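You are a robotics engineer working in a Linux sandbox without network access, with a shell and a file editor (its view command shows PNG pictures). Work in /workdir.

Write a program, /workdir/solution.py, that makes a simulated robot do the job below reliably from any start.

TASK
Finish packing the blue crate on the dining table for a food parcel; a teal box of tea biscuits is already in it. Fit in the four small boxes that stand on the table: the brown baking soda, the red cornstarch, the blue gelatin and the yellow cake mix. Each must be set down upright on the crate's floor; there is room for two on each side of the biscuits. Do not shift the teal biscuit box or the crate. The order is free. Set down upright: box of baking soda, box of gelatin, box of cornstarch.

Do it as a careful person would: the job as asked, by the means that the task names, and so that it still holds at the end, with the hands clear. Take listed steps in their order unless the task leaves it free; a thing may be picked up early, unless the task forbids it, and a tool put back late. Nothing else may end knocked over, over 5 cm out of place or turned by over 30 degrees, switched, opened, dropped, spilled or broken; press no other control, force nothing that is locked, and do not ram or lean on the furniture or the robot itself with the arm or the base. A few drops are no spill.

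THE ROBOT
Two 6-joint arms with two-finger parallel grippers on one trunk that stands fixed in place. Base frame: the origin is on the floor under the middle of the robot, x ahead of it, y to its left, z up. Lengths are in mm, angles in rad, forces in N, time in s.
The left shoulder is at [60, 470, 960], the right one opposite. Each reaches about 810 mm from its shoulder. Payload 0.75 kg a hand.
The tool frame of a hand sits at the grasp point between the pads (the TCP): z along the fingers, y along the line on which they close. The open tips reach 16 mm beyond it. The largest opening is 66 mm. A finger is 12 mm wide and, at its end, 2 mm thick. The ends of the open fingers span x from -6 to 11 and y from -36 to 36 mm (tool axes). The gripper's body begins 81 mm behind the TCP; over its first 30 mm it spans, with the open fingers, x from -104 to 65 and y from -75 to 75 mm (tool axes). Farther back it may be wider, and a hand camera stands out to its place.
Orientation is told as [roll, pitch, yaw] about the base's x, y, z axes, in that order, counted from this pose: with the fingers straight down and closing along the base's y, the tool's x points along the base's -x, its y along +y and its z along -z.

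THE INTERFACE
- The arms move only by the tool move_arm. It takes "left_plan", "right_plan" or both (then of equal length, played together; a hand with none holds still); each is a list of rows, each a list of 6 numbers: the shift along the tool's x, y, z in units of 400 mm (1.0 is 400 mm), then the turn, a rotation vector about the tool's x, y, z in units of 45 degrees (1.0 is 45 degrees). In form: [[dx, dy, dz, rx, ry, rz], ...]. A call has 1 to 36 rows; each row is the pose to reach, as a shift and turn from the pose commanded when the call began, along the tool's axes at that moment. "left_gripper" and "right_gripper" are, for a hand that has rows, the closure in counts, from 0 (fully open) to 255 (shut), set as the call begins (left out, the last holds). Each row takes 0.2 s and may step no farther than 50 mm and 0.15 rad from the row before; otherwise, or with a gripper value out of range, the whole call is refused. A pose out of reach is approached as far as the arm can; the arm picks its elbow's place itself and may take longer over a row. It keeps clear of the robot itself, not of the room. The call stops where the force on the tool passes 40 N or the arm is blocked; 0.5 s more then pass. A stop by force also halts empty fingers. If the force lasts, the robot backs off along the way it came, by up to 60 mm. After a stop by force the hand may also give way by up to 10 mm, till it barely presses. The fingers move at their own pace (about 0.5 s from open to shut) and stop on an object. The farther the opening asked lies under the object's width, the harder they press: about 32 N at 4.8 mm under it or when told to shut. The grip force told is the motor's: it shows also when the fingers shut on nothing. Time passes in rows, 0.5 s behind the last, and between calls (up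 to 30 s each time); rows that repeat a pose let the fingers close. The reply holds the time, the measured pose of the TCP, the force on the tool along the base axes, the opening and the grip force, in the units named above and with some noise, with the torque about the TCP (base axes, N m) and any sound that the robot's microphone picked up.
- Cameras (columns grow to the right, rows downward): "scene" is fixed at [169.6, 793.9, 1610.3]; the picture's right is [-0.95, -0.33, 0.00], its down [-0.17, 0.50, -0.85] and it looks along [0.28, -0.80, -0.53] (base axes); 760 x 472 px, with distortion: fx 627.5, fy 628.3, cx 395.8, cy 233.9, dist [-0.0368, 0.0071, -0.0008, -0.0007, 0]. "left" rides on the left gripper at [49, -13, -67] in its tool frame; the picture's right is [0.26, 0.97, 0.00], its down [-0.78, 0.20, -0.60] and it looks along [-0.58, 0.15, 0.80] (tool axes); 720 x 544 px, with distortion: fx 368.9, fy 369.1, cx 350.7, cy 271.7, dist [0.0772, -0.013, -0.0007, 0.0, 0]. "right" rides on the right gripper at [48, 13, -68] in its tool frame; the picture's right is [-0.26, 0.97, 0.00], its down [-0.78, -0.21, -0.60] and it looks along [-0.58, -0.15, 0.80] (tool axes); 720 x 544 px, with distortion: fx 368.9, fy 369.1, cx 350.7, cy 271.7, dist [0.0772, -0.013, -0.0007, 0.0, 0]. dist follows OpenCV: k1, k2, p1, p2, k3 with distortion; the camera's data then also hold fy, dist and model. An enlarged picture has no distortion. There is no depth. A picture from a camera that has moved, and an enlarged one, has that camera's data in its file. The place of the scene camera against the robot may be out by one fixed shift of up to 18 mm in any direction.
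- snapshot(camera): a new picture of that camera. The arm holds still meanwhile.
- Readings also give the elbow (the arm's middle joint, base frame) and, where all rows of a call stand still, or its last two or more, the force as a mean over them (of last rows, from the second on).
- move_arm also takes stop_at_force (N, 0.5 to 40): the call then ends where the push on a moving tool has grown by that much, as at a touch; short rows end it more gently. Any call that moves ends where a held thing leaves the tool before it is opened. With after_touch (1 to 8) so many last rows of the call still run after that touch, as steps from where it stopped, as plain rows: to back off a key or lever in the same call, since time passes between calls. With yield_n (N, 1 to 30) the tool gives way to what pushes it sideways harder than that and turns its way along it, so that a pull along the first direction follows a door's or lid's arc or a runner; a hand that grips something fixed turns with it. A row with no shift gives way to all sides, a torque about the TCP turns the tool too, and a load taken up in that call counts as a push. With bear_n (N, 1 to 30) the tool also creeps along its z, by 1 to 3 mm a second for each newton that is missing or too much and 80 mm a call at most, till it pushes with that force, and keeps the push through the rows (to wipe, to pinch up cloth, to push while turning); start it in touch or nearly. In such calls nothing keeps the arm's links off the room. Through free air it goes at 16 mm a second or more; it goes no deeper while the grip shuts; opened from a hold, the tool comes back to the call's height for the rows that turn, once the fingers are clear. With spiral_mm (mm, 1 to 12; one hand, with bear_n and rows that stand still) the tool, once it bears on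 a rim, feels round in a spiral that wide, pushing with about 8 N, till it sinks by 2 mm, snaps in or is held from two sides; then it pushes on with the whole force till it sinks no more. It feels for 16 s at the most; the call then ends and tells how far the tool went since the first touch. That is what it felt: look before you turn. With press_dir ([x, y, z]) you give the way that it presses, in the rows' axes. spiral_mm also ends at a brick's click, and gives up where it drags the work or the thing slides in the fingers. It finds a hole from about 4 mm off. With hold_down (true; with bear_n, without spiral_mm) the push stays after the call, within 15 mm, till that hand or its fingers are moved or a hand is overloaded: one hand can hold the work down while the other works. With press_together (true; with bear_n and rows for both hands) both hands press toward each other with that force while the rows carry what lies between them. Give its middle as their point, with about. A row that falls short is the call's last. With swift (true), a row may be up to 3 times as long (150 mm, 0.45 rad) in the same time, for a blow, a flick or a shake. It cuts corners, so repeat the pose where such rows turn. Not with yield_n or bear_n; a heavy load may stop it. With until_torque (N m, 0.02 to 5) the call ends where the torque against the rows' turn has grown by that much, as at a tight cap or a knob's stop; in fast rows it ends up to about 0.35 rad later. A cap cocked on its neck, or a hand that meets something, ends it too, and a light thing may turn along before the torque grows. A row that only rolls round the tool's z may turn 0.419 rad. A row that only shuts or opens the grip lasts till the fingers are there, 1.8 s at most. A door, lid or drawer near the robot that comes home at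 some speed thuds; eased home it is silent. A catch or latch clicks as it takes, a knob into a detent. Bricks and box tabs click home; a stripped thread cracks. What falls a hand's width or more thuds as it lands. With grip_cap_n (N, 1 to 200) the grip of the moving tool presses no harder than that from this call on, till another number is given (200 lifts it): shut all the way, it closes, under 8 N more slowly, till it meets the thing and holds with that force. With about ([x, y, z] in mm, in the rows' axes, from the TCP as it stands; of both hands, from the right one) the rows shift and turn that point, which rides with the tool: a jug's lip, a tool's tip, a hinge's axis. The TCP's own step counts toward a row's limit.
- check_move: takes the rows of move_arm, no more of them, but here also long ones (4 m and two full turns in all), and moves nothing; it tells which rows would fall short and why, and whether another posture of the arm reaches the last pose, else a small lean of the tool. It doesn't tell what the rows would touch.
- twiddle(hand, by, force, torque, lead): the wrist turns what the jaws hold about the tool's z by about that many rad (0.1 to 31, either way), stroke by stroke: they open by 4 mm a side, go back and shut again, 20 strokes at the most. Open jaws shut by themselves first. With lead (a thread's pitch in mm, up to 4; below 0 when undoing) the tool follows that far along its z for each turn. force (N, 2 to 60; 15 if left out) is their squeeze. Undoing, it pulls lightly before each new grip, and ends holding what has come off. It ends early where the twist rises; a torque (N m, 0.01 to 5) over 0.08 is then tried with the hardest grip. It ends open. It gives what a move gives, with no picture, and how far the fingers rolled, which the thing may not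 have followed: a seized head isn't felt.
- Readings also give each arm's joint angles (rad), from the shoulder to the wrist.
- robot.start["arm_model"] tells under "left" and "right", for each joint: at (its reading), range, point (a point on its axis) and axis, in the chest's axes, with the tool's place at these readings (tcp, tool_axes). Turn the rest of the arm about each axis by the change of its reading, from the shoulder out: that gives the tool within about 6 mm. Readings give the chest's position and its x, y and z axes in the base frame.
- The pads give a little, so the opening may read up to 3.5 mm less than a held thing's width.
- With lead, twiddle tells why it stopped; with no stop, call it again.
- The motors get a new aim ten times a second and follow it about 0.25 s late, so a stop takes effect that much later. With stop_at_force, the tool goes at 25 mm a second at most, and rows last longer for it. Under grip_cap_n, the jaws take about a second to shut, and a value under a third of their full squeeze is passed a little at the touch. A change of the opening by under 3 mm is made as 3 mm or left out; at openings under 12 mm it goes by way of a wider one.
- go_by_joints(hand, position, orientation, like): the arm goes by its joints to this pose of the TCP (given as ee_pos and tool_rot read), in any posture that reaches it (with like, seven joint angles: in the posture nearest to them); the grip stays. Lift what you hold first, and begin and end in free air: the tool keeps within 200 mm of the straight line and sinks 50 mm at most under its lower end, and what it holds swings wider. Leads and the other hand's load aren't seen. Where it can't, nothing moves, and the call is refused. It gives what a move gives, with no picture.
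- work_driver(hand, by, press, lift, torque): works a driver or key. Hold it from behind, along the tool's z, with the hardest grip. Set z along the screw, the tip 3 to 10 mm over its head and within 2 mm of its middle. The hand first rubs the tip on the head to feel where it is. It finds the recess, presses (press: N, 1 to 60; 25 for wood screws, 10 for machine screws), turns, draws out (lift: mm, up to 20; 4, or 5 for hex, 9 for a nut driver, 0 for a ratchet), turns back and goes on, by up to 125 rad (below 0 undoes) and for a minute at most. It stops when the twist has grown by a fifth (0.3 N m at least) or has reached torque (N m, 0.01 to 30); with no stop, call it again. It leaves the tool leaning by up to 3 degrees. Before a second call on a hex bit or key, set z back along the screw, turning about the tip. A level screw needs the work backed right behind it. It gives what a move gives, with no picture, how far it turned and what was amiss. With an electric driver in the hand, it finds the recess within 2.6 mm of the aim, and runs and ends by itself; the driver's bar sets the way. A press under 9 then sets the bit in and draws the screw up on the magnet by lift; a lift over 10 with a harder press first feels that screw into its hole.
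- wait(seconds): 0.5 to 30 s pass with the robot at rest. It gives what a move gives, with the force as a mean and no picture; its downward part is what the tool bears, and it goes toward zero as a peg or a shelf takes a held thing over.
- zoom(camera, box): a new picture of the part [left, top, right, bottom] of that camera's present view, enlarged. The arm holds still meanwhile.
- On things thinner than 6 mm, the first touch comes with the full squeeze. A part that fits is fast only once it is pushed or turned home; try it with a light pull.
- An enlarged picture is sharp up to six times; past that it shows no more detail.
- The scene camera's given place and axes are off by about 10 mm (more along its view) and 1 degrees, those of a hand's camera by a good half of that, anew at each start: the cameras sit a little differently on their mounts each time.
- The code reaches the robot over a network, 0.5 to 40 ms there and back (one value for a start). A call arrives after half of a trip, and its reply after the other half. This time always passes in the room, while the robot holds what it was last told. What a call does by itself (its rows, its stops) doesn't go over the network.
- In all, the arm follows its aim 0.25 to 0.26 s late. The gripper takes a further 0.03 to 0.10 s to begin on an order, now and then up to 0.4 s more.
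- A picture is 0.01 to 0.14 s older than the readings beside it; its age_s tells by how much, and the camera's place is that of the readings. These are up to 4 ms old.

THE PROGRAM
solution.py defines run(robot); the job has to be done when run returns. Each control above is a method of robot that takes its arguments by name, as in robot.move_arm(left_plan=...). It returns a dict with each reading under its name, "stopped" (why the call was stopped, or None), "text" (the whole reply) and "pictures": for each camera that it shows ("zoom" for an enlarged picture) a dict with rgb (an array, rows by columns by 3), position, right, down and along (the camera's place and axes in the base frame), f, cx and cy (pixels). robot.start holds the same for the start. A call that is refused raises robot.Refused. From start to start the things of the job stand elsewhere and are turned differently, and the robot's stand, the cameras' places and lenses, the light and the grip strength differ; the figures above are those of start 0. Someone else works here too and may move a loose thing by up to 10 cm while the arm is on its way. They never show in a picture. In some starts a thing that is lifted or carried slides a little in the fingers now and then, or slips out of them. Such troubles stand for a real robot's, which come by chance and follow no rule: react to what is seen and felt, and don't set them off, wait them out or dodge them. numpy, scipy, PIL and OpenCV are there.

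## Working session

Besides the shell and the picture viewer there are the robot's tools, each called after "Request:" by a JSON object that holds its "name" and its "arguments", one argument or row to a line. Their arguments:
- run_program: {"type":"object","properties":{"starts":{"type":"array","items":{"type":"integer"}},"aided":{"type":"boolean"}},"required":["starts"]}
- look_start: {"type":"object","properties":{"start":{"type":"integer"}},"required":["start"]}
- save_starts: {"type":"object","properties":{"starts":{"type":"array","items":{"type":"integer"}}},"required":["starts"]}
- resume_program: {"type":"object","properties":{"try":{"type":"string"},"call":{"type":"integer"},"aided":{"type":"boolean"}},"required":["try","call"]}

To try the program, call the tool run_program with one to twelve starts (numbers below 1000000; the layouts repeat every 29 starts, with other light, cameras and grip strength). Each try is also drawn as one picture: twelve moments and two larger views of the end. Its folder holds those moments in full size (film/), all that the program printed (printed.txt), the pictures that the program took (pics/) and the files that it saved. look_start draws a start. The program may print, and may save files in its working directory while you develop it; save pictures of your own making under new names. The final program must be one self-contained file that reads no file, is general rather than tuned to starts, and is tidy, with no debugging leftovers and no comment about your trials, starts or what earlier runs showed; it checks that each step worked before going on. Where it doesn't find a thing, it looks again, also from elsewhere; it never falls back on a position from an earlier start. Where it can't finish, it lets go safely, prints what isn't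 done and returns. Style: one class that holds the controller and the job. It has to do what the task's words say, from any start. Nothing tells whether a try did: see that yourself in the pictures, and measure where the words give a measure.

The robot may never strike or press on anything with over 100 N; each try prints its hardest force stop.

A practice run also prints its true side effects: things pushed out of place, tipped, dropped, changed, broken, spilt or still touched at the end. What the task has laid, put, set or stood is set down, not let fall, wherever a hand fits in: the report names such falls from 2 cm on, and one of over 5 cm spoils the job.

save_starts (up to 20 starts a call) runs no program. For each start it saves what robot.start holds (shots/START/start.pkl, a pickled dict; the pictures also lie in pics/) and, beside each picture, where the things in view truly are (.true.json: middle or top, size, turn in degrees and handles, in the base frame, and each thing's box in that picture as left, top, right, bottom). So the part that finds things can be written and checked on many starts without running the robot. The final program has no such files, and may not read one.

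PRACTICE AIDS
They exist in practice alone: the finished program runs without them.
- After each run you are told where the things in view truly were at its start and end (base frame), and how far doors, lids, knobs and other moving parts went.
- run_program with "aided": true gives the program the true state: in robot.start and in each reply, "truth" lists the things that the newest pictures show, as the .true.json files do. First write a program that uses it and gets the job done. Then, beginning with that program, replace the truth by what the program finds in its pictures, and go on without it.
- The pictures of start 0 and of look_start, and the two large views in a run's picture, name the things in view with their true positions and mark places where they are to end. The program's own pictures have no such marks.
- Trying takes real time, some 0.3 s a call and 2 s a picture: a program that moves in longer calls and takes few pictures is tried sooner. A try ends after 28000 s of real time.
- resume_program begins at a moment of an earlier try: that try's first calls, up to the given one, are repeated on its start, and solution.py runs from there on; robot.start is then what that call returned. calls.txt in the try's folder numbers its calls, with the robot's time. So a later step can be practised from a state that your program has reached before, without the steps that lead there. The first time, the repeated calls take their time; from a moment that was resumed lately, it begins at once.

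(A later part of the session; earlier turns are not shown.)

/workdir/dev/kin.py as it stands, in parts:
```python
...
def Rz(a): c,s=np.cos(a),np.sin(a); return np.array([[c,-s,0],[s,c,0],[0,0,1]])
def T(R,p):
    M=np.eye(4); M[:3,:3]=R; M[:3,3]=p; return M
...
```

```bash
cd /workdir/runs/003_start3; ls . pics film; head -c 7000 printed.txt; cat calls.txt | head -20
```

```text
.:
calls.txt
film
film.png
log.pkl
pics
printed.txt
solution.py

film:
00_0s.png
01_4s.png
02_4s.png
03_10s.png
04_16s.png
05_16s.png
06_22s.png
07_22s.png
08_28s.png
09_34s.png
10_34s.png
11_34s.png

pics:
000_left.json
000_left.png
000_right.json
000_right.png
000_scene.json
000_scene.png
002_left.json
002_left.png
004_right.json
004_right.png
005_scene.json
005_scene.png
006_zoom.json
006_zoom.png
008_left.json
008_left.png
010_left.json
010_left.png
012_left.json
012_left.png
015_left.json
015_left.png
017_left.json
017_left.png
019_left.json
019_left.png
022_left.json
022_left.png
024_right.json
024_right.png
026_right.json
026_right.png
029_right.json
029_right.png
031_right.json
031_right.png
033_right.json
033_right.png
036_right.json
036_right.png
038_right.json
038_right.png
left err [-1.7  2.7  4.2] [-0.41 -0.16  0.02] None [] [0.782, 0.387, 0.0, 0.812, 0.003, 1.936, -0.002] [-15.8, 14.5, -15.5]
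time_s: 2.1
left_ee_pos: [378.3, 152.7, 1124.2]
left_tool_rot: [-0.003, -0.007, -0.785]
left_wrist_force: [-15.8, 14.5, -15.5]
left_wrist_torque: [-0.24, -0.36, 0.09]
left_width: 66.0
left_grasp_force: 0.1
left_joint angles: [0.782, 0.387, 0.0, 0.812, 0.003, 1.936, -0.002]
left_elbow: [180.2, 351.0, 1214.9]
right_ee_pos: [294.7, -197.0, 1141.5]
right_tool_rot: [-0.003, 0.005, 0.002]
right_wrist_force: [0.1, 0.9, 1.8]
right_wrist_torque: [-0.16, 0.02, -0.02]
right_width: 66.0
right_grasp_force: 0.1
right_joint angles: [0.86, 0.047, 0.0, 1.237, 0.003, 1.864, 0.859]
right_elbow: [108.0, -414.2, 1257.0]
left joints allow a turn about the tool's z of: [2.967, -2.967]
chest position: [0.2, -0.1, 959.9]
chest axes: [[1.0, 0.0, 0.0], [0.0, 1.0, 0.0], [0.0, 0.0, 1.0]]
dict_keys(['stopped', 'text', 'time_s', 'left_ee_pos', 'left_tool_rot', 'left_wrist_force', 'left_wrist_torque', 'left_width', 'left_grasp_force', 'left_joint angles', 'left_elbow', 'right_ee_pos', 'right_tool_rot', 'right_wrist_force', 'right_wrist_torque', 'right_width', 'right_grasp_force', 'right_joint angles', 'right_elbow', "left joints allow a turn about the tool's z of", 'chest position', 'chest axes', 'truth', 'pictures'])
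taken
dict_keys(['stopped', 'text', 'taken', 'truth', 'pictures'])
right err [-3.3 -0.3  1.4] [ 0.36  0.41 -0.21] None [] [0.337, 0.017, 0.0, 1.344, 0.007, 1.784, -0.182] [-12.7, -2.8, -7.2]
2.34 times; it has an f, cx and cy of its own
{'position': array([1629.9,  -84.5, 1206.6]), 'right': array([0.0153, 0.9999, 0.    ]), 'down': array([ 0.1774, -0.0027, -0.9841]), 'along': array([-0.984 ,  0.0151, -0.1774]), 'f': 1469.3, 'cx': 227.5, 'cy': 551.8, 'age_s': 0.049, 'rgb': (473, 760, 3)}
left err [-14.1  34.6  15. ] [ -5.63 -12.6  -28.61] None [] [0.771, 0.637, 0.0, 0.419, 0.082, 2.185, 0.305] [-17.5, 15.2, -13.4]
left err [-51.2   4.1  16.1] [-5.08 -4.19  7.01] None [] [0.771, 0.674, 0.0, 0.344, 0.03, 2.183, 0.122] [-14.5, 14.4, -13.0]
left err [-49.5   2.9   2.7] [-2.79 -2.61  7.  ] None [] [0.752, 0.485, 0.0, 0.803, 0.0, 1.789, -0.522] [19.3, -18.7, 11.1]
left err [-50.9  10.6  23.8] [-4.12 -3.87  6.9 ] None [] [0.634, 0.604, 0.0, 0.719, 0.14, 1.602, -0.805] [-17.0, 11.7, -6.2]
left err [-36.1   7.4   6.5] [-2.95 -2.47  6.88] None [] [0.792, 0.436, 0.0, 1.148, -0.075, 0.97, 0.152] [16.6, -16.5, 5.1]
left err [-33.4 -11.3  19.7] [-4.05 -4.27  6.83] None [] [1.129, 0.733, 0.0, 0.407, -0.044, 1.908, 1.232] [-8.8, 21.9, -11.1]
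left err [-57.6  -9.   -0.8] [-3.33 -3.33  6.88] None [] [0.904, 0.187, 0.0, 1.133, -0.014, 1.742, 0.236] [10.6, -14.7, 8.7]
right err [ 0.6 -1.5  1.8] [ 0.38 -0.18 -0.14] None [] [0.489, 0.403, 0.0, 0.906, 0.195, 2.128, 0.567] [-18.2, -10.1, -11.6]
right err [  2.2   2.6 -10.9] [-0.15  1.51  0.03] None [] [0.438, 0.415, 0.0, 0.902, -0.056, 2.012, -0.368] [22.0, 10.8, 9.7]
right err [ 2.6  1.5 -7.4] [-0.2   1.14 -0.31] None [] [0.309, 0.414, 0.0, 0.949, 0.002, 1.798, -1.084] [16.1, 6.6, 6.7]
right err [-3.   0.4  3.3] [ 0.2   0.28 -0.34] None [] [0.276, 0.511, 0.0, 0.935, 0.173, 1.649, -1.272] [-21.1, -6.3, -6.5]
right err [  1.9   0.2 -12.6] [-0.24  1.59  0.05] None [] [0.363, 0.232, 0.0, 1.491, 0.257, 0.977, -0.517] [19.1, 5.8, 2.4]
right err [ 2.8 -2.8  4. ] [ 0.29 -0.17  0.12] None [] [0.86, 0.199, 0.0, 1.333, 0.0, 1.604, 0.859] [-10.2, -12.6, -7.4]
right err [  2.1  -0.4 -10.4] [-0.21  1.4   0.02] None [] [0.335, 0.042, 0.0, 1.354, 0.003, 1.772, -0.188] [-0.7, 0.7, -8.1]
right hand would fall short: row 1 (row 1: joint 2 at its end (1 is at the shoulder); short by 188.0 mm and 0.0 rad; no clear posture reaches the last pose from here)
time_s: 32.7
left_ee_pos: [321.3, 143.0, 1120.3]
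left_tool_rot: [-0.005, -0.082, -0.665]
left_wrist_force: [6.7, -7.8, 2.0]
left_wrist_torque: [-0.09, -0.15, 0.05]
left_width: 66.0
left_grasp_force: 0.0
left_joint angles: [0.902, 0.18, 0.0, 1.138, -0.014, 1.744, 0.234]
left_elbow: [129.0, 382.1, 1244.9]
right_ee_pos: [451.6, -350.2, 1038.7]
right_tool_rot: [-0.021, -0.972, 0.007]
right_wrist_force: [11.8, 6.6, 1.8]
right_wrist_torque: [-0.08, 0.2, -0.32]
right_width: 66.0
right_grasp_force: 0.1
right_joint angles: [0.497, -0.26, 0.0, 2.22, -1.019, 0.497, 1.255]
right_elbow: [43.0, -479.0, 1265.0]
chest position: [0.2, -0.1, 959.9]
chest axes: [[1.0, 0.0, 0.0], [0.0, 1.0, 0.0], [0.0, 0.0, 1.0]]
time_s: 34.2
left_ee_pos: [321.3, 143.1, 1120.5]
left_tool_rot: [-0.005, -0.082, -0.665]
left_wrist_force: [5.8, -6.9, 1.2]
left_mean force: [5.21, -7.03, 1.86]
left_wrist_torque: [-0.07, -0.12, 0.05]
left_width: 66.0
left_grasp_force: 0.1
left_joint angles: [0.902, 0.18, 0.0, 1.14, -0.014, 1.744, 0.234]
left_elbow: [129.0, 382.1, 1244.9]
right_ee_pos: [451.1, -349.7, 1038.5]
right_tool_rot: [-0.026, -0.972, 0.019]
right_wrist_force: [7.8, 6.0, -0.3]
right_mean force: [8.72, 6.31, -0.64]
right_wrist_torque: [-0.23, 0.05, -0.28]
right_width: 66.0
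right_grasp_force: 0.0
right_joint angles: [0.497, -0.264, 0.0, 2.224, -1.019, 0.494, 1.248]
right_elbow: [42.0, -480.0, 1265.2]
chest position: [0.2, -0.1, 959.9]
chest axes: [[1.0, 0.0, 0.0], [0.0, 1.0, 0.0], [0.0, 0.0, 1.0]]
1 2.1 s move_arm
2 2.2 s snapshot
3 4.1 s move_arm
4 4.1 s snapshot
5 4.1 s snapshot
6 4.1 s zoom
7 5.5 s move_arm
8 5.5 s snapshot
9 6.4 s move_arm
10 6.4 s snapshot
11 8.3 s move_arm
12 8.3 s snapshot
13 9.6 s move_arm
14 9.7 s snapshot
15 12.0 s move_arm
16 12.0 s snapshot
17 14.3 s move_arm
18 14.3 s snapshot
19 16.4 s move_arm
20 16.4 s snapshot
```

View /workdir/runs/003_start3/film.png

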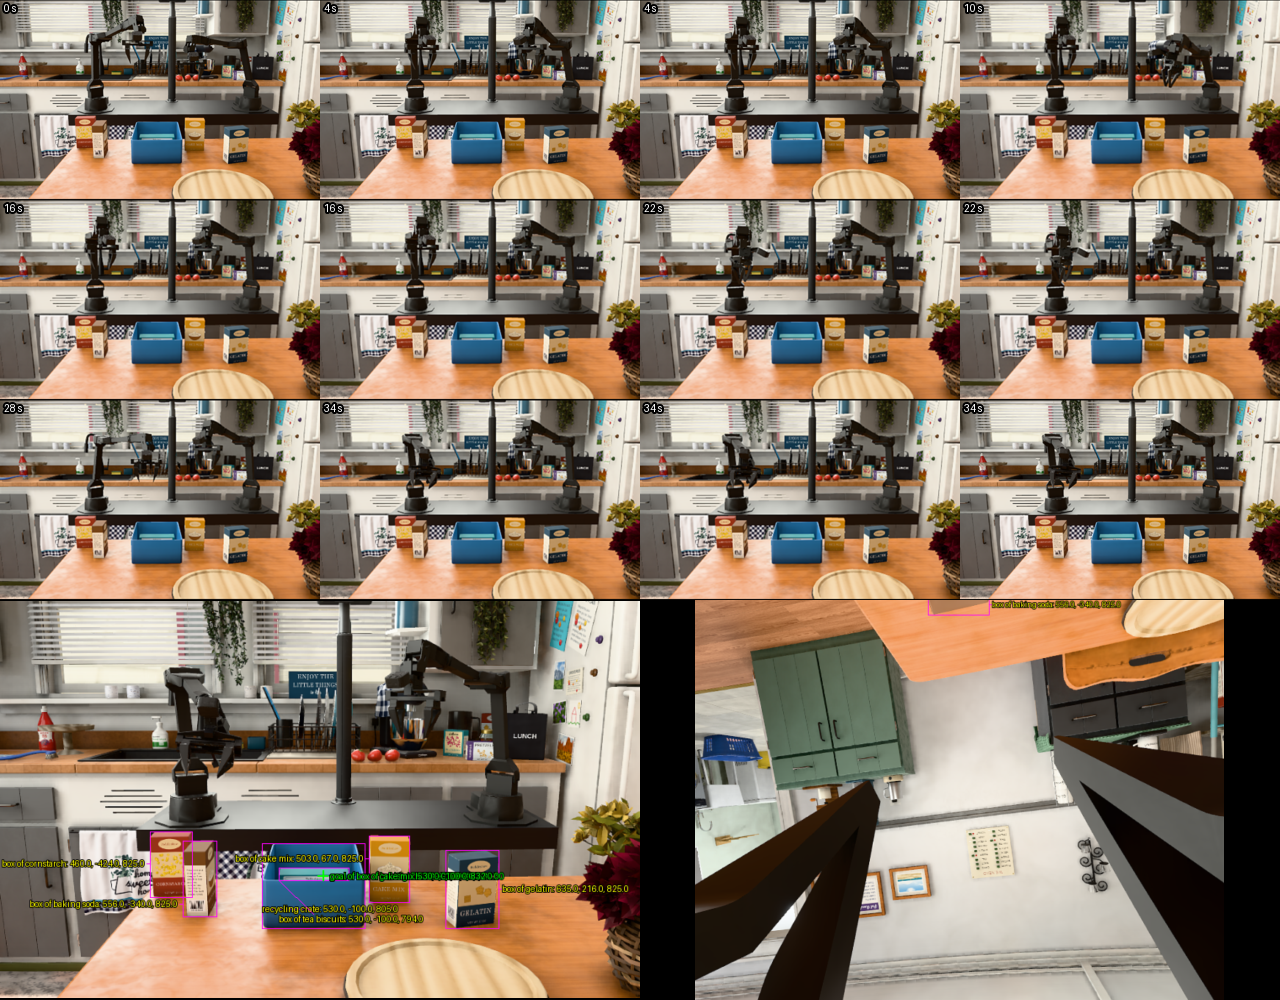

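```bash
cd /workdir; cat > dev/mont.py <<'EOF'
import sys,cv2,numpy as np,os
def mont(files,out,cols=3,w=640):
    ims=[]
    for f in files:
        i=cv2.imread(f) if isinstance(f,str) else f
        h=int(w*544/720); s=min(w/i.shape[1],h/i.shape[0])
        j=cv2.resize(i,None,fx=s,fy=s,interpolation=cv2.INTER_AREA); o=np.zeros((h,w,3),np.uint8); o[:min(h,j.shape[0]),:min(w,j.shape[1])]=j[:h,:w]
        if isinstance(f,str): cv2.putText(o,os.path.basename(f)[:-4],(5,20),0,0.6,(0,255,0),2)
        ims.append(o)
    while len(ims)%cols: ims.append(ims[0]*0)
    cv2.imwrite(out,np.vstack([np.hstack(ims[r:r+cols]) for r in range(0,len(ims),cols)]))
if __name__=='__main__': mont(sys.argv[4:],sys.argv[1],int(sys.argv[2]),int(sys.argv[3]))
EOF
cd runs/003_start3/pics; python3 /workdir/dev/mont.py /workdir/pics/a.png 3 600 002_left.png 010_left.png 015_left.png 004_right.png 024_right.png 026_right.png 029_right.png 031_right.png 006_zoom.png
```

```text
(no output)
```

View /workdir/pics/a.png

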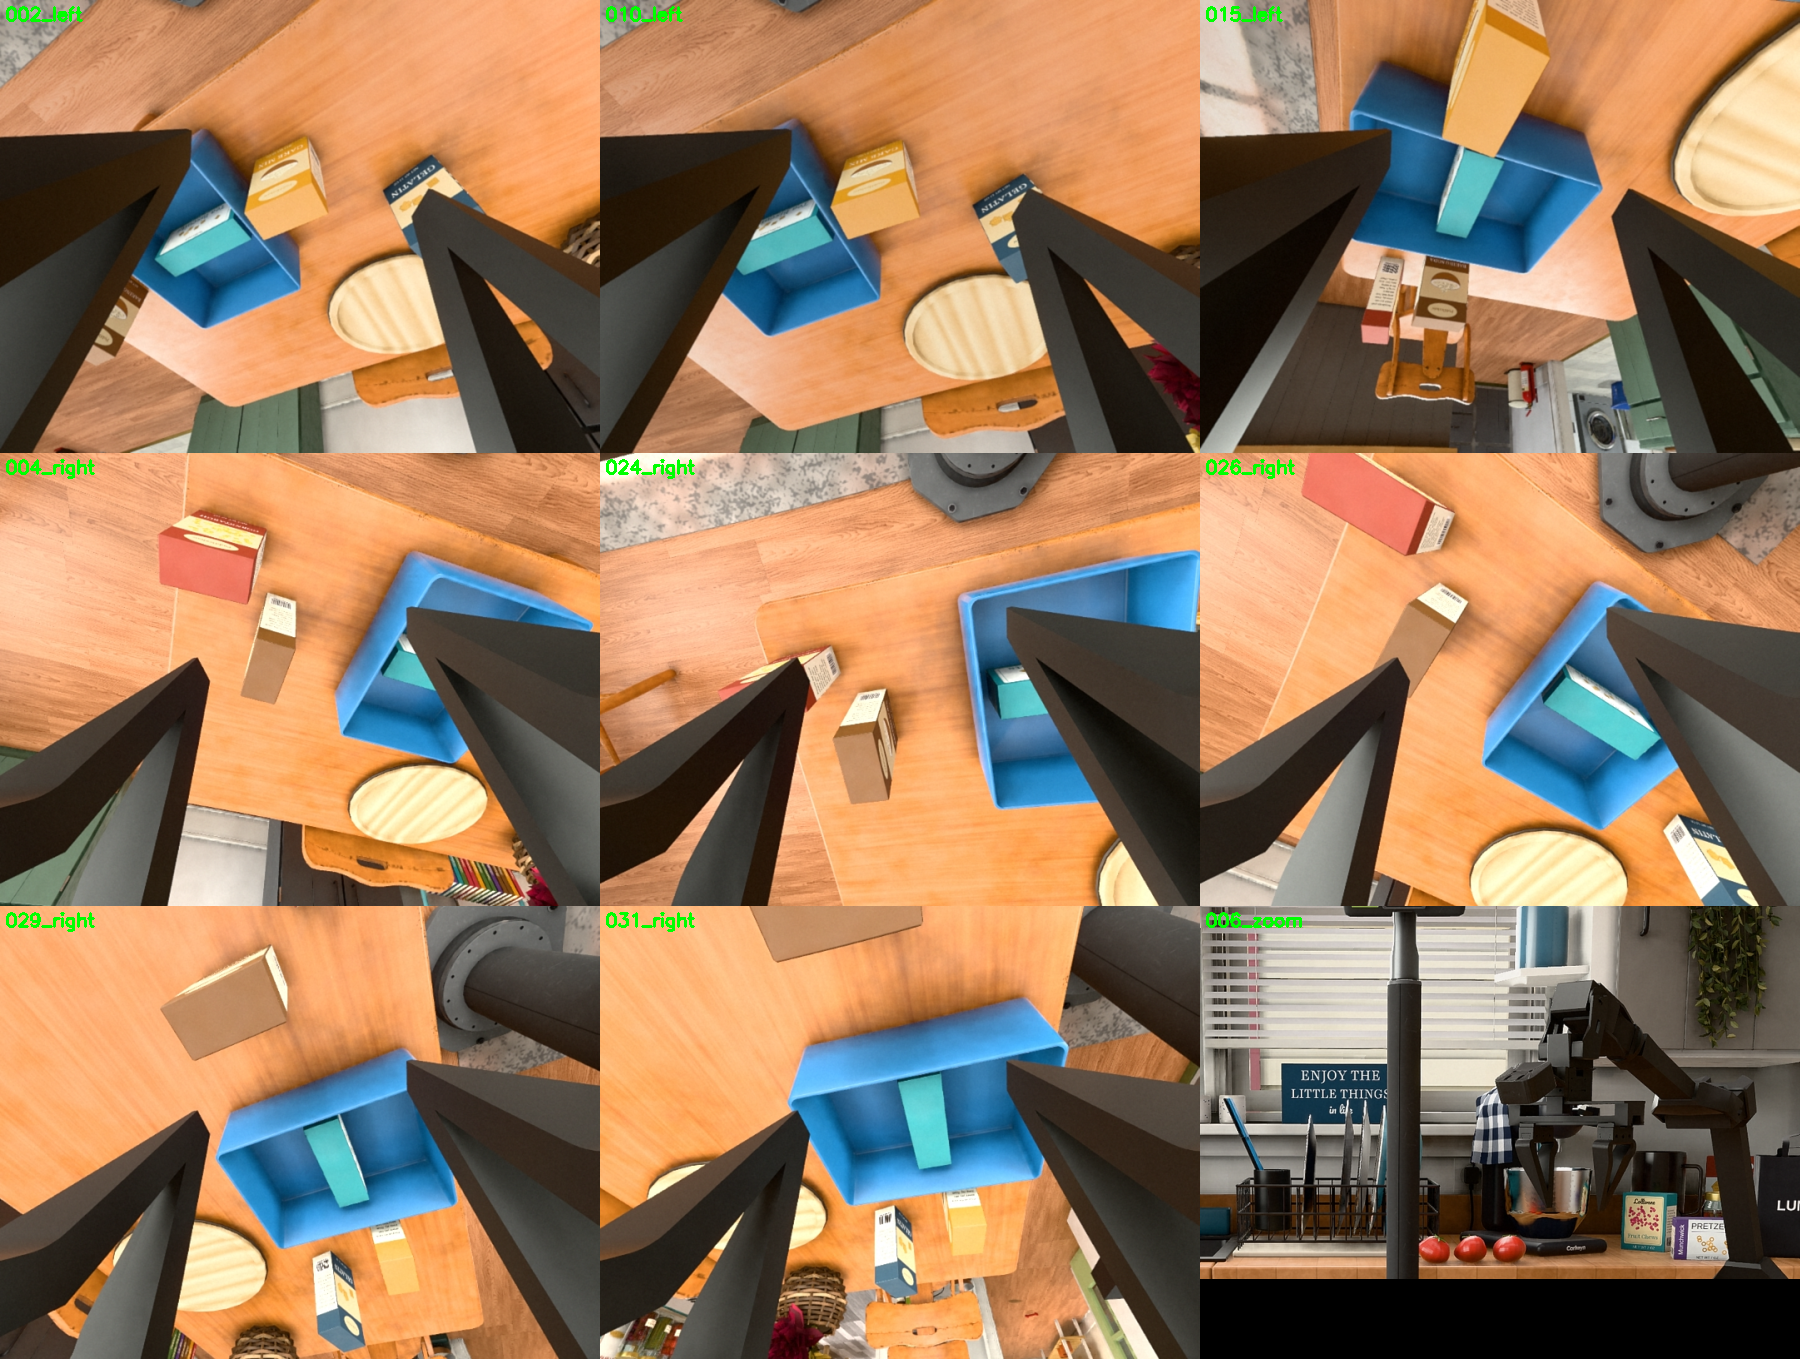

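```bash
cd /workdir; cat > dev/util.py <<'EOF'
import sys; sys.path.insert(0,'/workdir/dev')
import numpy as np, cv2, pickle, json
from kin import *
from mont import mont
np.set_printoptions(precision=2,suppress=True,linewidth=200)
def camT(p):
    R=np.array([p['right'],p['down'],p['along']],float).T
    u,_,vt=np.linalg.svd(R); return T(u@vt,p['position'])
def proj(p,X,M=None):
    M=camT(p) if M is None else M
    Y=(np.asarray(X,float)-M[:3,3])@M[:3,:3]; x=Y[...,0]/Y[...,2]; y=Y[...,1]/Y[...,2]
    k1,k2,p1,p2,k3=p.get('dist',[0]*5); r=x*x+y*y; g=1+r*(k1+r*(k2+r*k3))
    return np.stack([p['f']*(x*g+2*p1*x*y+p2*(r+2*x*x))+p['cx'],p.get('fy',p['f'])*(y*g+p1*(r+2*y*y)+2*p2*x*y)+p['cy']],-1)
def corners(t):
    s=np.array([[a,b,c] for a in(-1,1) for b in(-1,1) for c in(-1,1)])*np.array(t['size'])/2
    return s@Rz(np.radians(t['yaw'])).T+t['centre']
ED=[(i,j) for i in range(8) for j in range(i+1,8) if bin(i^j).count('1')==1]
def overlay(p,things,M=None):
    im=np.ascontiguousarray(p['rgb'][:,:,::-1])
    for t in things:
        C=corners(t)
        for i,j in ED:
            u=proj(p,np.linspace(C[i],C[j],8),M)
            if np.abs(u).max()<2000: cv2.polylines(im,[(u*16).astype(np.int32)],False,(0,255,0),1,cv2.LINE_AA,4)
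    return im
EOF
python3 -c "
from dev.util import *
L=pickle.load(open('runs/003_start3/log.pkl','rb'))
print(L[0][1]['truth'])
th=json.load(open('shots/3/pics/000_scene.true.json'))['things']
mont([overlay(L[i][1]['pictures'][L[i][0]],th) for i in (0,6,7,1,12,13)],'pics/a.png',3,640)
"
```

```text
[{'name': 'box of baking soda', 'centre': [556.0, -340.0, 825.0], 'size': [85.0, 45.0, 140.0], 'yaw': -180.0, 'tilt': 0, 'foot_top_z': [755.0, 895.0]}, {'name': 'recycling crate', 'centre': [530.0, -100.0, 805.0], 'size': [260.0, 200.0, 100.0], 'yaw': 0.0, 'tilt': 0, 'foot_top_z': [755.0, 855.0]}, {'name': 'box of gelatin', 'centre': [635.0, 216.0, 825.0], 'size': [85.0, 45.0, 140.0], 'yaw': -76.0, 'tilt': 0, 'foot_top_z': [755.0, 895.0]}, {'name': 'box of cornstarch', 'centre': [460.0, -424.0, 825.0], 'size': [85.0, 45.0, 140.0], 'yaw': -86.0, 'tilt': 0, 'foot_top_z': [755.0, 895.0]}, {'name': 'box of cake mix', 'centre': [503.0, 67.0, 825.0], 'size': [85.0, 45.0, 140.0], 'yaw': 86.0, 'tilt': 0, 'foot_top_z': [755.0, 895.0]}, {'name': 'box of tea biscuits', 'centre': [530.0, -100.0, 794.0], 'size': [150.0, 45.0, 70.0], 'yaw': 90.0, 'tilt': 0, 'foot_top_z': [759.0, 829.0]}]
```

View /workdir/pics/a.png

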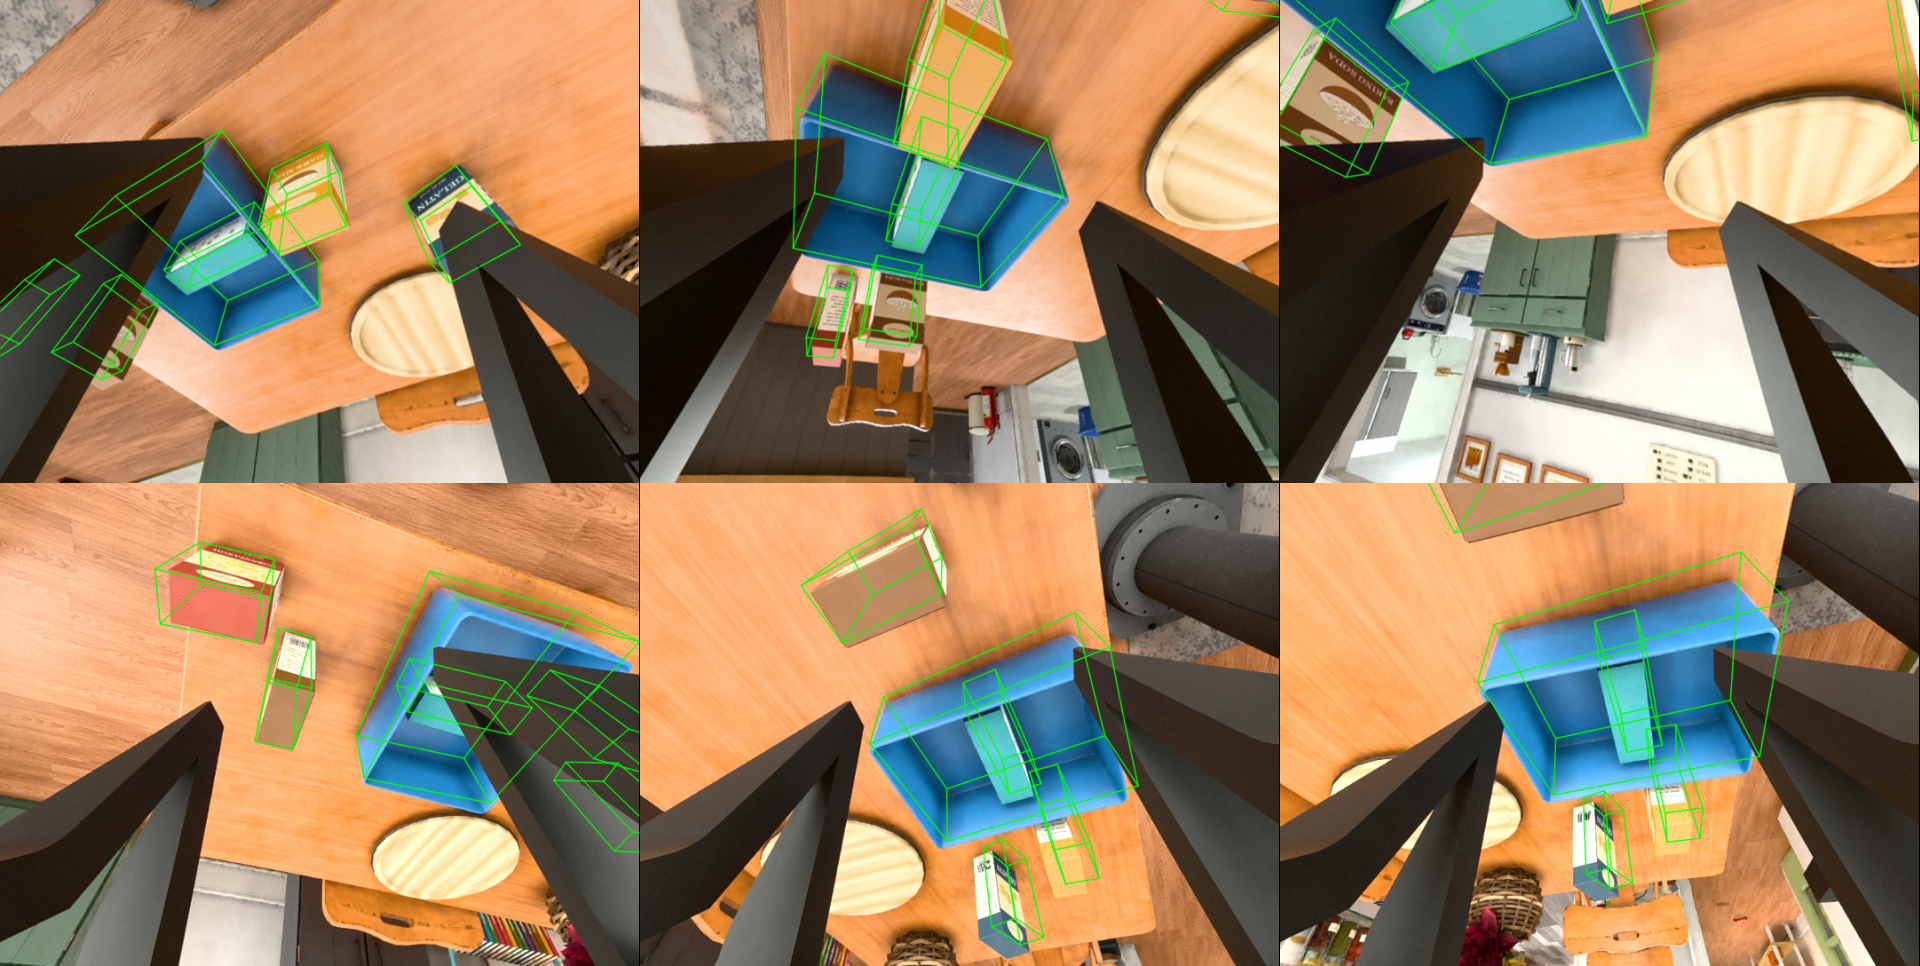

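```bash
cd /workdir; cat > dev/head.py <<'EOF'
import numpy as np, pickle
from scipy.spatial.transform import Rotation as Rot
np.set_printoptions(precision=1,suppress=True,linewidth=200)
R0=np.diag([-1.,1,-1])
def Ry(a): c,s=np.cos(a),np.sin(a); return np.array([[c,0,s],[0,1,0],[-s,0,c]])
def Rz(a): c,s=np.cos(a),np.sin(a); return np.array([[c,-s,0],[s,c,0],[0,0,1]])
def T(R,p):
    M=np.eye(4); M[:3,:3]=R; M[:3,3]=p; return M
def tool(az,al): return Rz(np.radians(az))@Ry(-np.radians(al))@R0
def pose(r,h): return T(Rot.from_euler('xyz',r[h+'_tool_rot']).as_matrix()@R0,r[h+'_ee_pos'])
class X:
    def __init__(s,robot):
        s.robot=robot; s.log=[]; s.cmd={h:pose(robot.start,h) for h in ('left','right')}; s.last=robot.start
    def move(s,h,M,g=None,step=35,hold=1,**k):
        D=np.linalg.inv(s.cmd[h])@M; rv=Rot.from_matrix(D[:3,:3]).as_rotvec()
        n=int(max(np.linalg.norm(D[:3,3])/step,np.linalg.norm(rv)/(0.12*step/35)))+1
        rows=[list(D[:3,3]*k/n/400)+list(rv*k/n/(np.pi/4)) for k in range(1,n+1)]
        kw={h+'_plan':rows+[rows[-1]]*hold}
        if g is not None: kw[h+'_gripper']=g
        r=s.robot.move_arm(**kw,**k); s.cmd[h]=M; s.last=r
        print(h,M[:3,3],'err',(pose(r,h)[:3,3]-M[:3,3]),np.degrees(Rot.from_matrix(pose(r,h)[:3,:3]@M[:3,:3].T).as_rotvec()),r['stopped'] or '','F',r[h+'_wrist_force'],'w',r[h+'_width'],r[h+'_grasp_force'],[l for l in r['text'].split('\n') if 'sound' in l or 'heard' in l])
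        return r
    def snap(s,c):
        r=s.robot.snapshot(camera=c); s.log.append((c,r,s.last)); return r
    def zoom(s,P,w):
        p=s.robot.start['pictures']['scene']; d=np.array(P,float)-p['position']; z=d@p['along']
        u=p['f']*(d@p['right'])/z+p['cx']; v=p['f']*(d@p['down'])/z+p['cy']; a=p['f']*w/z/2
        b=[int(max(0,u-a)),int(max(0,v-a*0.62)),int(min(760,u+a)),int(min(472,v+a*0.62))]
        r=s.robot.zoom(camera='scene',box=b); s.log.append(('zoom',r,s.last)); return r
    def true(s,r,n):
        for t in r['truth']:
            if n in t['name']: return t
    def save(s): pickle.dump(s.log,open('log.pkl','wb'))
EOF
cat dev/head.py > solution.py; cat >> solution.py <<'EOF'
def run(robot):
    x=X(robot)
    for t in robot.start['truth']: x.zoom(t['centre'],330 if t['size'][0]<200 else 450)
    x.move('right',T(tool(90,0),[480,-300,1000])); x.zoom([480,-300,1090],450)
    x.move('right',T(tool(0,0),[480,-300,1000])); x.zoom([480,-300,1090],450)
    x.move('right',T(tool(0,0),[480,-300,1000]),g=100); x.zoom([480,-300,1090],450); x.snap('right')
    x.move('right',T(tool(0,0),[480,-300,1000]),g=255,hold=4);  x.snap('right')
    x.move('right',T(tool(0,90),[600,-300,1050]),g=0); x.zoom([500,-300,1050],450)
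    x.move('right',T(tool(0,0),[400,-386,1000]))
    # grip tests
    for h,n,c,az,al,e,cap in [('right','cornstarch',(406,-386),93,0,0,10),('left','gelatin',(600,120),0,60,20,15),('left','cake',(459,169),-96,20,25,25)]:
        R=tool(az,al); u=np.array([np.cos(np.radians(az)),np.sin(np.radians(az)),0])
        P=np.array([*c,875.])-e*u
        x.move(h,T(R,P-R[:,2]*60+[0,0,60]),g=0); x.snap(h)
        x.move(h,T(R,P-R[:,2]*50)); x.snap(h)
        x.move(h,T(R,P),step=15); x.snap(h)
        x.move(h,T(R,P),g=255,hold=6,grip_cap_n=cap); print(x.true(x.snap(h),n))
        x.move(h,T(R,P+[0,0,60]),step=15); print(x.true(x.snap(h),n))
        x.move(h,T(R,P+[-40,0,110])); print(x.true(x.zoom(P+[-40,0,80],450),n))
        r=robot.wait(seconds=20); print(x.true(x.zoom(P+[-40,0,80],450),n))
        x.move(h,T(R,P+[0,0,30])); print(x.true(x.snap(h),n))
        for k in range(8):
            r=x.move(h,T(R,P+[0,0,25-5*k]),step=5); print('   ',x.true(r,n))
        x.move(h,x.cmd[h],g=0,hold=3); print(x.true(x.snap(h),n))
        x.move(h,T(R,P-R[:,2]*60+[0,0,60])); print(x.true(x.snap(h),n))
    x.save()
EOF
```

```text
(no output)
```

Request:
{"name": "run_program", "arguments": {
  "starts": [8],
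  "aided": true
}}

```text
start 8: the program ran to its end; ended at 157 s after 102 calls; force stops 0; side effects: box tipped; picture: runs/004_start8/film.png
truly, at the start (base frame, mm): box of baking soda middle [579.0, -375.0, 825.0], turned 129.0 degrees; recycling crate middle [530.0, -100.0, 805.0], turned 0.0 degrees; box of gelatin middle [600.0, 120.0, 825.0], turned 0.0 degrees; box of cornstarch middle [406.0, -386.0, 825.0], turned 93.0 degrees; box of cake mix middle [459.0, 169.0, 825.0], turned 84.0 degrees; box of tea biscuits middle [530.0, -100.0, 794.0], turned 90.0 degrees
truly, at the end (base frame, mm): box of baking soda middle [579.0, -375.0, 825.0], turned 129.0 degrees; recycling crate middle [530.0, -100.0, 805.0], turned 0.0 degrees; box of gelatin middle [624.0, 222.0, 777.0], turned -11.0 degrees; box of cornstarch middle [408.0, -386.0, 825.0], turned 94.0 degrees; box of cake mix middle [467.0, 170.0, 825.0], turned 83.0 degrees; box of tea biscuits middle [530.0, -100.0, 794.0], turned 90.0 degrees
truly, parts that move: near table leaf slides from 0 (shut) to 300 (open) mm: 0 at the start, 0 to 0 on the way, 0 at the end; far table leaf slides from 0 (shut) to 300 (open) mm: 0 at the start, 0 to 0 on the way, 0 at the end
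.0, 'tilt': 7, 'foot_top_z': [771.0, 921.0]}
left [461.6 193.9 900. ] err [-3.9  0.4  1.2] [-0.2  0.5 -0.1]  F [-9.2, 4.1, 0.8] w 42.7 19.3 []
    {'name': 'box of cake mix', 'centre': [456.0, 175.0, 842.0], 'size': [85.0, 45.0, 140.0], 'yaw': 83.0, 'tilt': 7, 'foot_top_z': [767.0, 918.0]}
left [461.6 193.9 895. ] err [-1.4 -0.5  2.7] [-0.4  0.1 -0.1]  F [0.3, -1.6, 2.9] w 42.7 19.4 []
    {'name': 'box of cake mix', 'centre': [459.0, 174.0, 839.0], 'size': [85.0, 45.0, 140.0], 'yaw': 82.0, 'tilt': 7, 'foot_top_z': [764.0, 914.0]}
left [461.6 193.9 890. ] err [-0.5 -1.2  3.8] [-0.4  0.  -0.1]  F [2.8, -1.0, 3.2] w 42.7 19.7 []
    {'name': 'box of cake mix', 'centre': [460.0, 174.0, 835.0], 'size': [85.0, 45.0, 140.0], 'yaw': 82.0, 'tilt': 7, 'foot_top_z': [760.0, 910.0]}
left [461.6 193.9 885. ] err [-0.8 -0.5  4.1] [-0.4  0.  -0.1]  F [0.6, -0.1, 3.5] w 42.7 18.5 []
    {'name': 'box of cake mix', 'centre': [460.0, 174.0, 830.0], 'size': [85.0, 45.0, 140.0], 'yaw': 82.0, 'tilt': 7, 'foot_top_z': [755.0, 906.0]}
left [461.6 193.9 880. ] err [ 0.7 -0.8  8.1] [-0.7 -0.3 -0.1]  F [2.1, -0.7, 8.4] w 42.7 20.1 []
    {'name': 'box of cake mix', 'centre': [461.0, 173.0, 830.0], 'size': [85.0, 45.0, 140.0], 'yaw': 82.0, 'tilt': 6, 'foot_top_z': [755.0, 904.0]}
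left [461.6 193.9 875. ] err [ 2.3 -0.3 11.5] [-1.  -0.5  0.2]  F [2.5, 0.7, 10.5] w 42.7 19.5 []
    {'name': 'box of cake mix', 'centre': [462.0, 173.0, 829.0], 'size': [85.0, 45.0, 140.0], 'yaw': 82.0, 'tilt': 5, 'foot_top_z': [755.0, 902.0]}
left [461.6 193.9 870. ] err [ 3.7 -0.4 11.9] [-1.  -0.6  0.4]  F [4.2, 1.5, 12.5] w 42.7 20.0 []
    {'name': 'box of cake mix', 'centre': [463.0, 170.0, 826.0], 'size': [85.0, 45.0, 140.0], 'yaw': 81.0, 'tilt': 2, 'foot_top_z': [755.0, 897.0]}
left [461.6 193.9 865. ] err [ 5.  -0.5 16.3] [-1.3 -1.1  0.6]  F [7.0, -0.1, 16.2] w 42.9 19.8 []
    {'name': 'box of cake mix', 'centre': [464.0, 170.0, 826.0], 'size': [85.0, 45.0, 140.0], 'yaw': 81.0, 'tilt': 2, 'foot_top_z': [755.0, 896.0]}
left [461.6 193.9 865. ] err [ 1.8 -1.   7.6] [-0.8 -0.3  0.2]  F [2.8, -0.9, 6.8] w 65.9 0.1 []
{'name': 'box of cake mix', 'centre': [466.0, 169.0, 825.0], 'size': [85.0, 45.0, 140.0], 'yaw': 81.0, 'tilt': 0, 'foot_top_z': [755.0, 895.0]}
left [463.8 214.3 991.4] err [ -1.6  -0.2 -15.6] [ 0.1  2.1 -0. ]  F [-0.8, 0.1, -9.2] w 65.9 0.1 []
{'name': 'box of cake mix', 'centre': [467.0, 170.0, 825.0], 'size': [85.0, 45.0, 140.0], 'yaw': 83.0, 'tilt': 0, 'foot_top_z': [755.0, 895.0]}
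```

```bash
cd /workdir/runs/004_start8; sed "s/'size': \[85.0, 45.0, 140.0\], //; s/{'name': 'box of //" printed.txt | head -75 | cut -c1-150; cd pics; ls *.png | tr '\n' ' '; python3 /workdir/dev/mont.py /workdir/pics/a.png 3 660 00[1-6]_zoom.png
```

```text
right [ 480. -300. 1000.] err [-1.9 -2.1  2.4] [ 0.   0.1 -0.4]  F [-15.1, -6.1, -4.4] w 65.9 0.1 []
right [ 480. -300. 1000.] err [-1.1 -0.8  2.2] [-0.1 -0.2  0.1]  F [-5.0, -2.9, -0.2] w 65.9 0.0 []
right [ 480. -300. 1000.] err [-1.2 -0.8  2.1] [-0.1 -0.1  0.1]  F [-14.4, -5.0, -6.1] w 40.0 0.0 []
right [ 480. -300. 1000.] err [-0.3 -0.1  1.9] [ 0.  -0.3  0.1]  F [-11.0, -3.8, -3.1] w 0.0 25.3 []
right [ 600. -300. 1050.] err [-0.8  0.4  3.3] [ 0.2 -0.1 -0. ]  F [-3.9, -1.1, 4.7] w 65.6 0.1 []
right [ 400. -386. 1000.] err [-2.  -0.4  2.3] [ 0.2 -0.8 -0.1]  F [-10.9, -1.0, -4.8] w 65.6 0.0 []
right [ 406. -386.  995.] err [-1.4  0.   2.4] [ 0.3 -0.3 -0.2]  F [-8.6, -2.5, -1.8] w 65.6 0.1 []
right [ 406. -386.  925.] err [0.8 0.3 5.6] [ 0.4 -0.7 -0.2]  F [0.9, 1.3, 7.0] w 65.6 0.1 []
right [ 406. -386.  875.] err [1.9 0.6 6. ] [ 0.4 -0.7 -0.2]  F [1.3, 0.6, 6.3] w 65.6 0.1 []
right [ 406. -386.  875.] err [1.  0.5 3.2] [ 0.3 -0.6 -0.3]  F [2.5, 0.1, 6.0] w 44.6 8.0 []
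cornstarch', 'centre': [406.0, -386.0, 825.0], 'yaw': 93.0, 'tilt': 0, 'foot_top_z': [755.0, 895.0]}
right [ 406. -386.  935.] err [ -3.7  -0.8 -12.6] [-0.2  1.6 -0.3]  F [1.6, -0.2, -13.1] w 44.6 7.6 []
cornstarch', 'centre': [400.0, -388.0, 869.0], 'yaw': 94.0, 'tilt': 2, 'foot_top_z': [798.0, 940.0]}
right [ 366. -386.  985.] err [ 2.  0. -7.] [ 0.1  0.6 -0.1]  F [15.3, 3.8, -3.5] w 44.6 7.9 []
cornstarch', 'centre': [367.0, -387.0, 925.0], 'yaw': 94.0, 'tilt': 1, 'foot_top_z': [854.0, 995.0]}
cornstarch', 'centre': [365.0, -387.0, 926.0], 'yaw': 94.0, 'tilt': 1, 'foot_top_z': [855.0, 997.0]}
right [ 406. -386.  905.] err [-0.5  1.   3.4] [ 0.3 -0.3 -0.2]  F [-0.6, 0.5, 1.9] w 44.6 7.5 []
cornstarch', 'centre': [405.0, -386.0, 855.0], 'yaw': 94.0, 'tilt': 1, 'foot_top_z': [785.0, 926.0]}
right [ 406. -386.  900.] err [0.7 1.1 3.9] [ 0.3 -0.4 -0.2]  F [1.7, 0.6, 3.1] w 44.6 7.4 []
    cornstarch', 'centre': [406.0, -386.0, 851.0], 'yaw': 94.0, 'tilt': 1, 'foot_top_z': [780.0, 921.0]}
right [ 406. -386.  895.] err [0.6 0.7 3.4] [ 0.3 -0.4 -0.2]  F [1.9, 1.4, 3.0] w 44.6 7.6 []
    cornstarch', 'centre': [406.0, -386.0, 845.0], 'yaw': 94.0, 'tilt': 1, 'foot_top_z': [775.0, 916.0]}
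right [ 406. -386.  890.] err [0.3 0.7 3.8] [ 0.3 -0.4 -0.2]  F [2.2, 0.9, 3.2] w 44.6 8.0 []
    cornstarch', 'centre': [406.0, -386.0, 840.0], 'yaw': 94.0, 'tilt': 1, 'foot_top_z': [770.0, 911.0]}
right [ 406. -386.  885.] err [1.  0.8 3.9] [ 0.3 -0.4 -0.2]  F [2.3, 0.0, 3.7] w 44.6 7.8 []
    cornstarch', 'centre': [407.0, -386.0, 836.0], 'yaw': 94.0, 'tilt': 1, 'foot_top_z': [765.0, 906.0]}
right [ 406. -386.  880.] err [1.5 1.  4.1] [ 0.3 -0.4 -0.2]  F [2.0, 0.5, 2.6] w 44.6 7.6 []
    cornstarch', 'centre': [407.0, -386.0, 831.0], 'yaw': 94.0, 'tilt': 1, 'foot_top_z': [760.0, 901.0]}
right [ 406. -386.  875.] err [2.  1.  4.2] [ 0.3 -0.5 -0.2]  F [2.1, 0.3, 3.1] w 44.6 7.8 []
    cornstarch', 'centre': [408.0, -386.0, 826.0], 'yaw': 94.0, 'tilt': 1, 'foot_top_z': [755.0, 896.0]}
right [ 406. -386.  870.] err [ 2.8 -0.1  7.5] [ 0.3 -0.9 -0.3]  F [2.1, 1.0, 12.1] w 44.6 7.6 []
    cornstarch', 'centre': [408.0, -386.0, 825.0], 'yaw': 94.0, 'tilt': 0, 'foot_top_z': [755.0, 895.0]}
right [ 406. -386.  865.] err [3.4 0.6 9. ] [ 0.3 -1.1 -0.3]  F [0.8, 0.0, 13.0] w 44.6 8.4 []
    cornstarch', 'centre': [408.0, -386.0, 825.0], 'yaw': 94.0, 'tilt': 0, 'foot_top_z': [755.0, 895.0]}
right [ 406. -386.  865.] err [3.4 0.5 9.1] [ 0.3 -1.1 -0.3]  F [1.0, 1.3, 1.8] w 65.6 0.0 []
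cornstarch', 'centre': [408.0, -386.0, 825.0], 'yaw': 94.0, 'tilt': 0, 'foot_top_z': [755.0, 895.0]}
right [ 406. -386.  995.] err [-1.3 -1.2 -9.1] [-0.2  1.2 -0.1]  F [0.9, -0.5, -8.9] w 65.6 0.1 []
cornstarch', 'centre': [408.0, -386.0, 825.0], 'yaw': 94.0, 'tilt': 0, 'foot_top_z': [755.0, 895.0]}
left [528. 120. 965.] err [-1.2 -0.4  8.8] [-0.9  0.1  0.2]  F [-2.1, -1.6, 5.0] w 65.9 0.0 []
left [536.7 120.  900. ] err [ 0.  -2.   9.7] [-0.9 -0.1  0.2]  F [0.6, -2.5, 5.6] w 65.9 0.0 []
left [580. 120. 875.] err [-3.3 -0.2  3.5] [-0.5  0.5  0.1]  F [-13.4, 10.4, 4.7] w 65.9 0.1 []
left [580. 120. 875.] err [-1.8 -0.7  3.2] [-0.8  0.2  0.2]  F [-2.6, 1.1, 2.5] w 0.0 11.3 []
gelatin', 'centre': [625.0, 124.0, 834.0], 'yaw': -10.0, 'tilt': 15, 'foot_top_z': [755.0, 912.0]}
left [580. 120. 935.] err [ -4.1   0.4 -25.1] [ 0.9  2.1 -0.1]  F [-0.6, 1.0, -9.1] w 0.0 11.1 []
gelatin', 'centre': [619.0, 125.0, 832.0], 'yaw': -10.0, 'tilt': 11, 'foot_top_z': [755.0, 908.0]}
left [540. 120. 985.] err [  1.8  -0.5 -16.9] [0.6 1.3 0.1]  F [14.5, -14.1, -5.0] w 0.0 11.2 []
gelatin', 'centre': [606.0, 128.0, 825.0], 'yaw': -10.0, 'tilt': 0, 'foot_top_z': [755.0, 895.0]}
gelatin', 'centre': [606.0, 128.0, 825.0], 'yaw': -10.0, 'tilt': 0, 'foot_top_z': [755.0, 895.0]}
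left [580. 120. 905.] err [-3.1  0.8  4.1] [-0.3  0.2  0.3]  F [-13.2, 12.2, 5.5] w 0.0 11.6 []
gelatin', 'centre': [606.0, 128.0, 825.0], 'yaw': -10.0, 'tilt': 0, 'foot_top_z': [755.0, 895.0]}
left [580. 120. 900.] err [-1.6  0.1  8.7] [-0.5 -0.2  0.3]  F [-13.1, 10.1, 6.4] w 0.0 11.4 []
    gelatin', 'centre': [606.0, 128.0, 825.0], 'yaw': -10.0, 'tilt': 0, 'foot_top_z': [755.0, 895.0]}
left [580. 120. 895.] err [-0.5 -0.5 13.2] [-0.8 -0.7  0. ]  F [-11.4, 9.9, 8.2] w 0.0 10.8 []
    gelatin', 'centre': [606.0, 128.0, 825.0], 'yaw': -10.0, 'tilt': 0, 'foot_top_z': [755.0, 895.0]}
left [580. 120. 890.] err [ 0.8 -1.3 17.8] [-0.8 -1.1 -0. ]  F [-11.0, 8.5, 9.4] w 0.0 11.7 []
    gelatin', 'centre': [606.0, 128.0, 824.0], 'yaw': -10.0, 'tilt': 0, 'foot_top_z': [754.0, 894.0]}
left [580. 120. 885.] err [ 1.8 -2.1 22.6] [-1.1 -1.5  0.1]  F [-6.8, 5.9, 11.3] w 0.0 11.5 []
    gelatin', 'centre': [606.0, 128.0, 824.0], 'yaw': -10.0, 'tilt': 0, 'foot_top_z': [754.0, 894.0]}
left [580. 120. 880.] err [ 1.6 -4.1 23.4] [-1.  -1.6 -0.2]  F [-8.8, 5.6, 12.4] w 0.0 11.6 []
    gelatin', 'centre': [606.0, 129.0, 824.0], 'yaw': -10.0, 'tilt': 0, 'foot_top_z': [754.0, 895.0]}
left [580. 120. 875.] err [ 1.6 -5.6 26.8] [-1.2 -1.8 -0.4]  F [-8.4, 5.4, 14.9] w 0.0 11.6 []
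    gelatin', 'centre': [606.0, 129.0, 824.0], 'yaw': -10.0, 'tilt': 0, 'foot_top_z': [754.0, 895.0]}
left [580. 120. 870.] err [ 0.1 -4.   9.9] [-0.8 -0.4  0. ]  F [-0.4, -2.1, 5.9] w 0.0 11.4 []
    gelatin', 'centre': [607.0, 132.0, 826.0], 'yaw': -11.0, 'tilt': 3, 'foot_top_z': [755.0, 897.0]}
left [580. 120. 865.] err [ 0.2 -3.8 10.4] [-1.  -0.3  0.2]  F [0.9, -4.5, 5.5] w 0.0 11.6 []
    gelatin', 'centre': [607.0, 133.0, 826.0], 'yaw': -11.0, 'tilt': 4, 'foot_top_z': [755.0, 897.0]}
left [580. 120. 865.] err [ 0.6 -2.9  8.8] [-0.8 -0.3  0.1]  F [-2.3, 1.4, 3.2] w 65.9 0.0 []
gelatin', 'centre': [624.0, 222.0, 777.0], 'yaw': -11.0, 'tilt': 90, 'foot_top_z': [755.0, 800.0]}
left [528. 120. 965.] err [  1.4  -1.6 -15.2] [0.6 1.3 0.1]  F [14.2, -14.5, -5.3] w 65.9 0.0 []
gelatin', 'centre': [624.0, 222.0, 777.0], 'yaw': -11.0, 'tilt': 90, 'foot_top_z': [755.0, 800.0]}
left [463.8 214.3 991.4] err [-2.5  0.3  2.7] [-0.8  0.2  0.2]  F [-18.3, 6.6, -6.7] w 65.9 0.0 []
left [463.4 210.9 922. ] err [0.7 0.3 7.2] [-0.8 -0.3  0.2]  F [4.6, -0.8, 5.7] w 65.9 0.0 []
left [461.6 193.9 875. ] err [ 1.3 -0.6  7.9] [-0.9 -0.3  0.2]  F [3.1, -1.1, 6.5] w 65.9 0.0 []
left [461.6 193.9 875. ] err [ 0.5 -1.   6.7] [-0.8 -0.4  0.2]  F [2.5, 0.5, 8.3] w 43.2 20.7 []
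cake mix', 'centre': [459.0, 169.0, 825.0], 'yaw': 84.0, 'tilt': 0, 'foot_top_z': [755.0, 895.0]}
000_left.png 000_right.png 000_scene.png 001_zoom.png 002_zoom.png 003_zoom.png 004_zoom.png 005_zoom.png 006_zoom.png 008_zoom.png 011_zoom.png 013_zoom.png 014_right.png 016_right.png 019_zoom.png 023_right.png 025_right.png 027_right.png 030_right.png 032_right.png 034_zoom.png 037_zoom.png 039_right.png 051_right.png 053_right.png 055_left.png 058_left.png 060_left.png 063_left.png 065_left.png 067_zoom.png 070_zoom.png 072_left.png 084_left.png 086_left.png 088_left.png 091_left.png 093_left.png 095_left.png 097_left.png 100_zoom.png 103_zoom.png 105_left.png 116_left.png 118_left.png 
```

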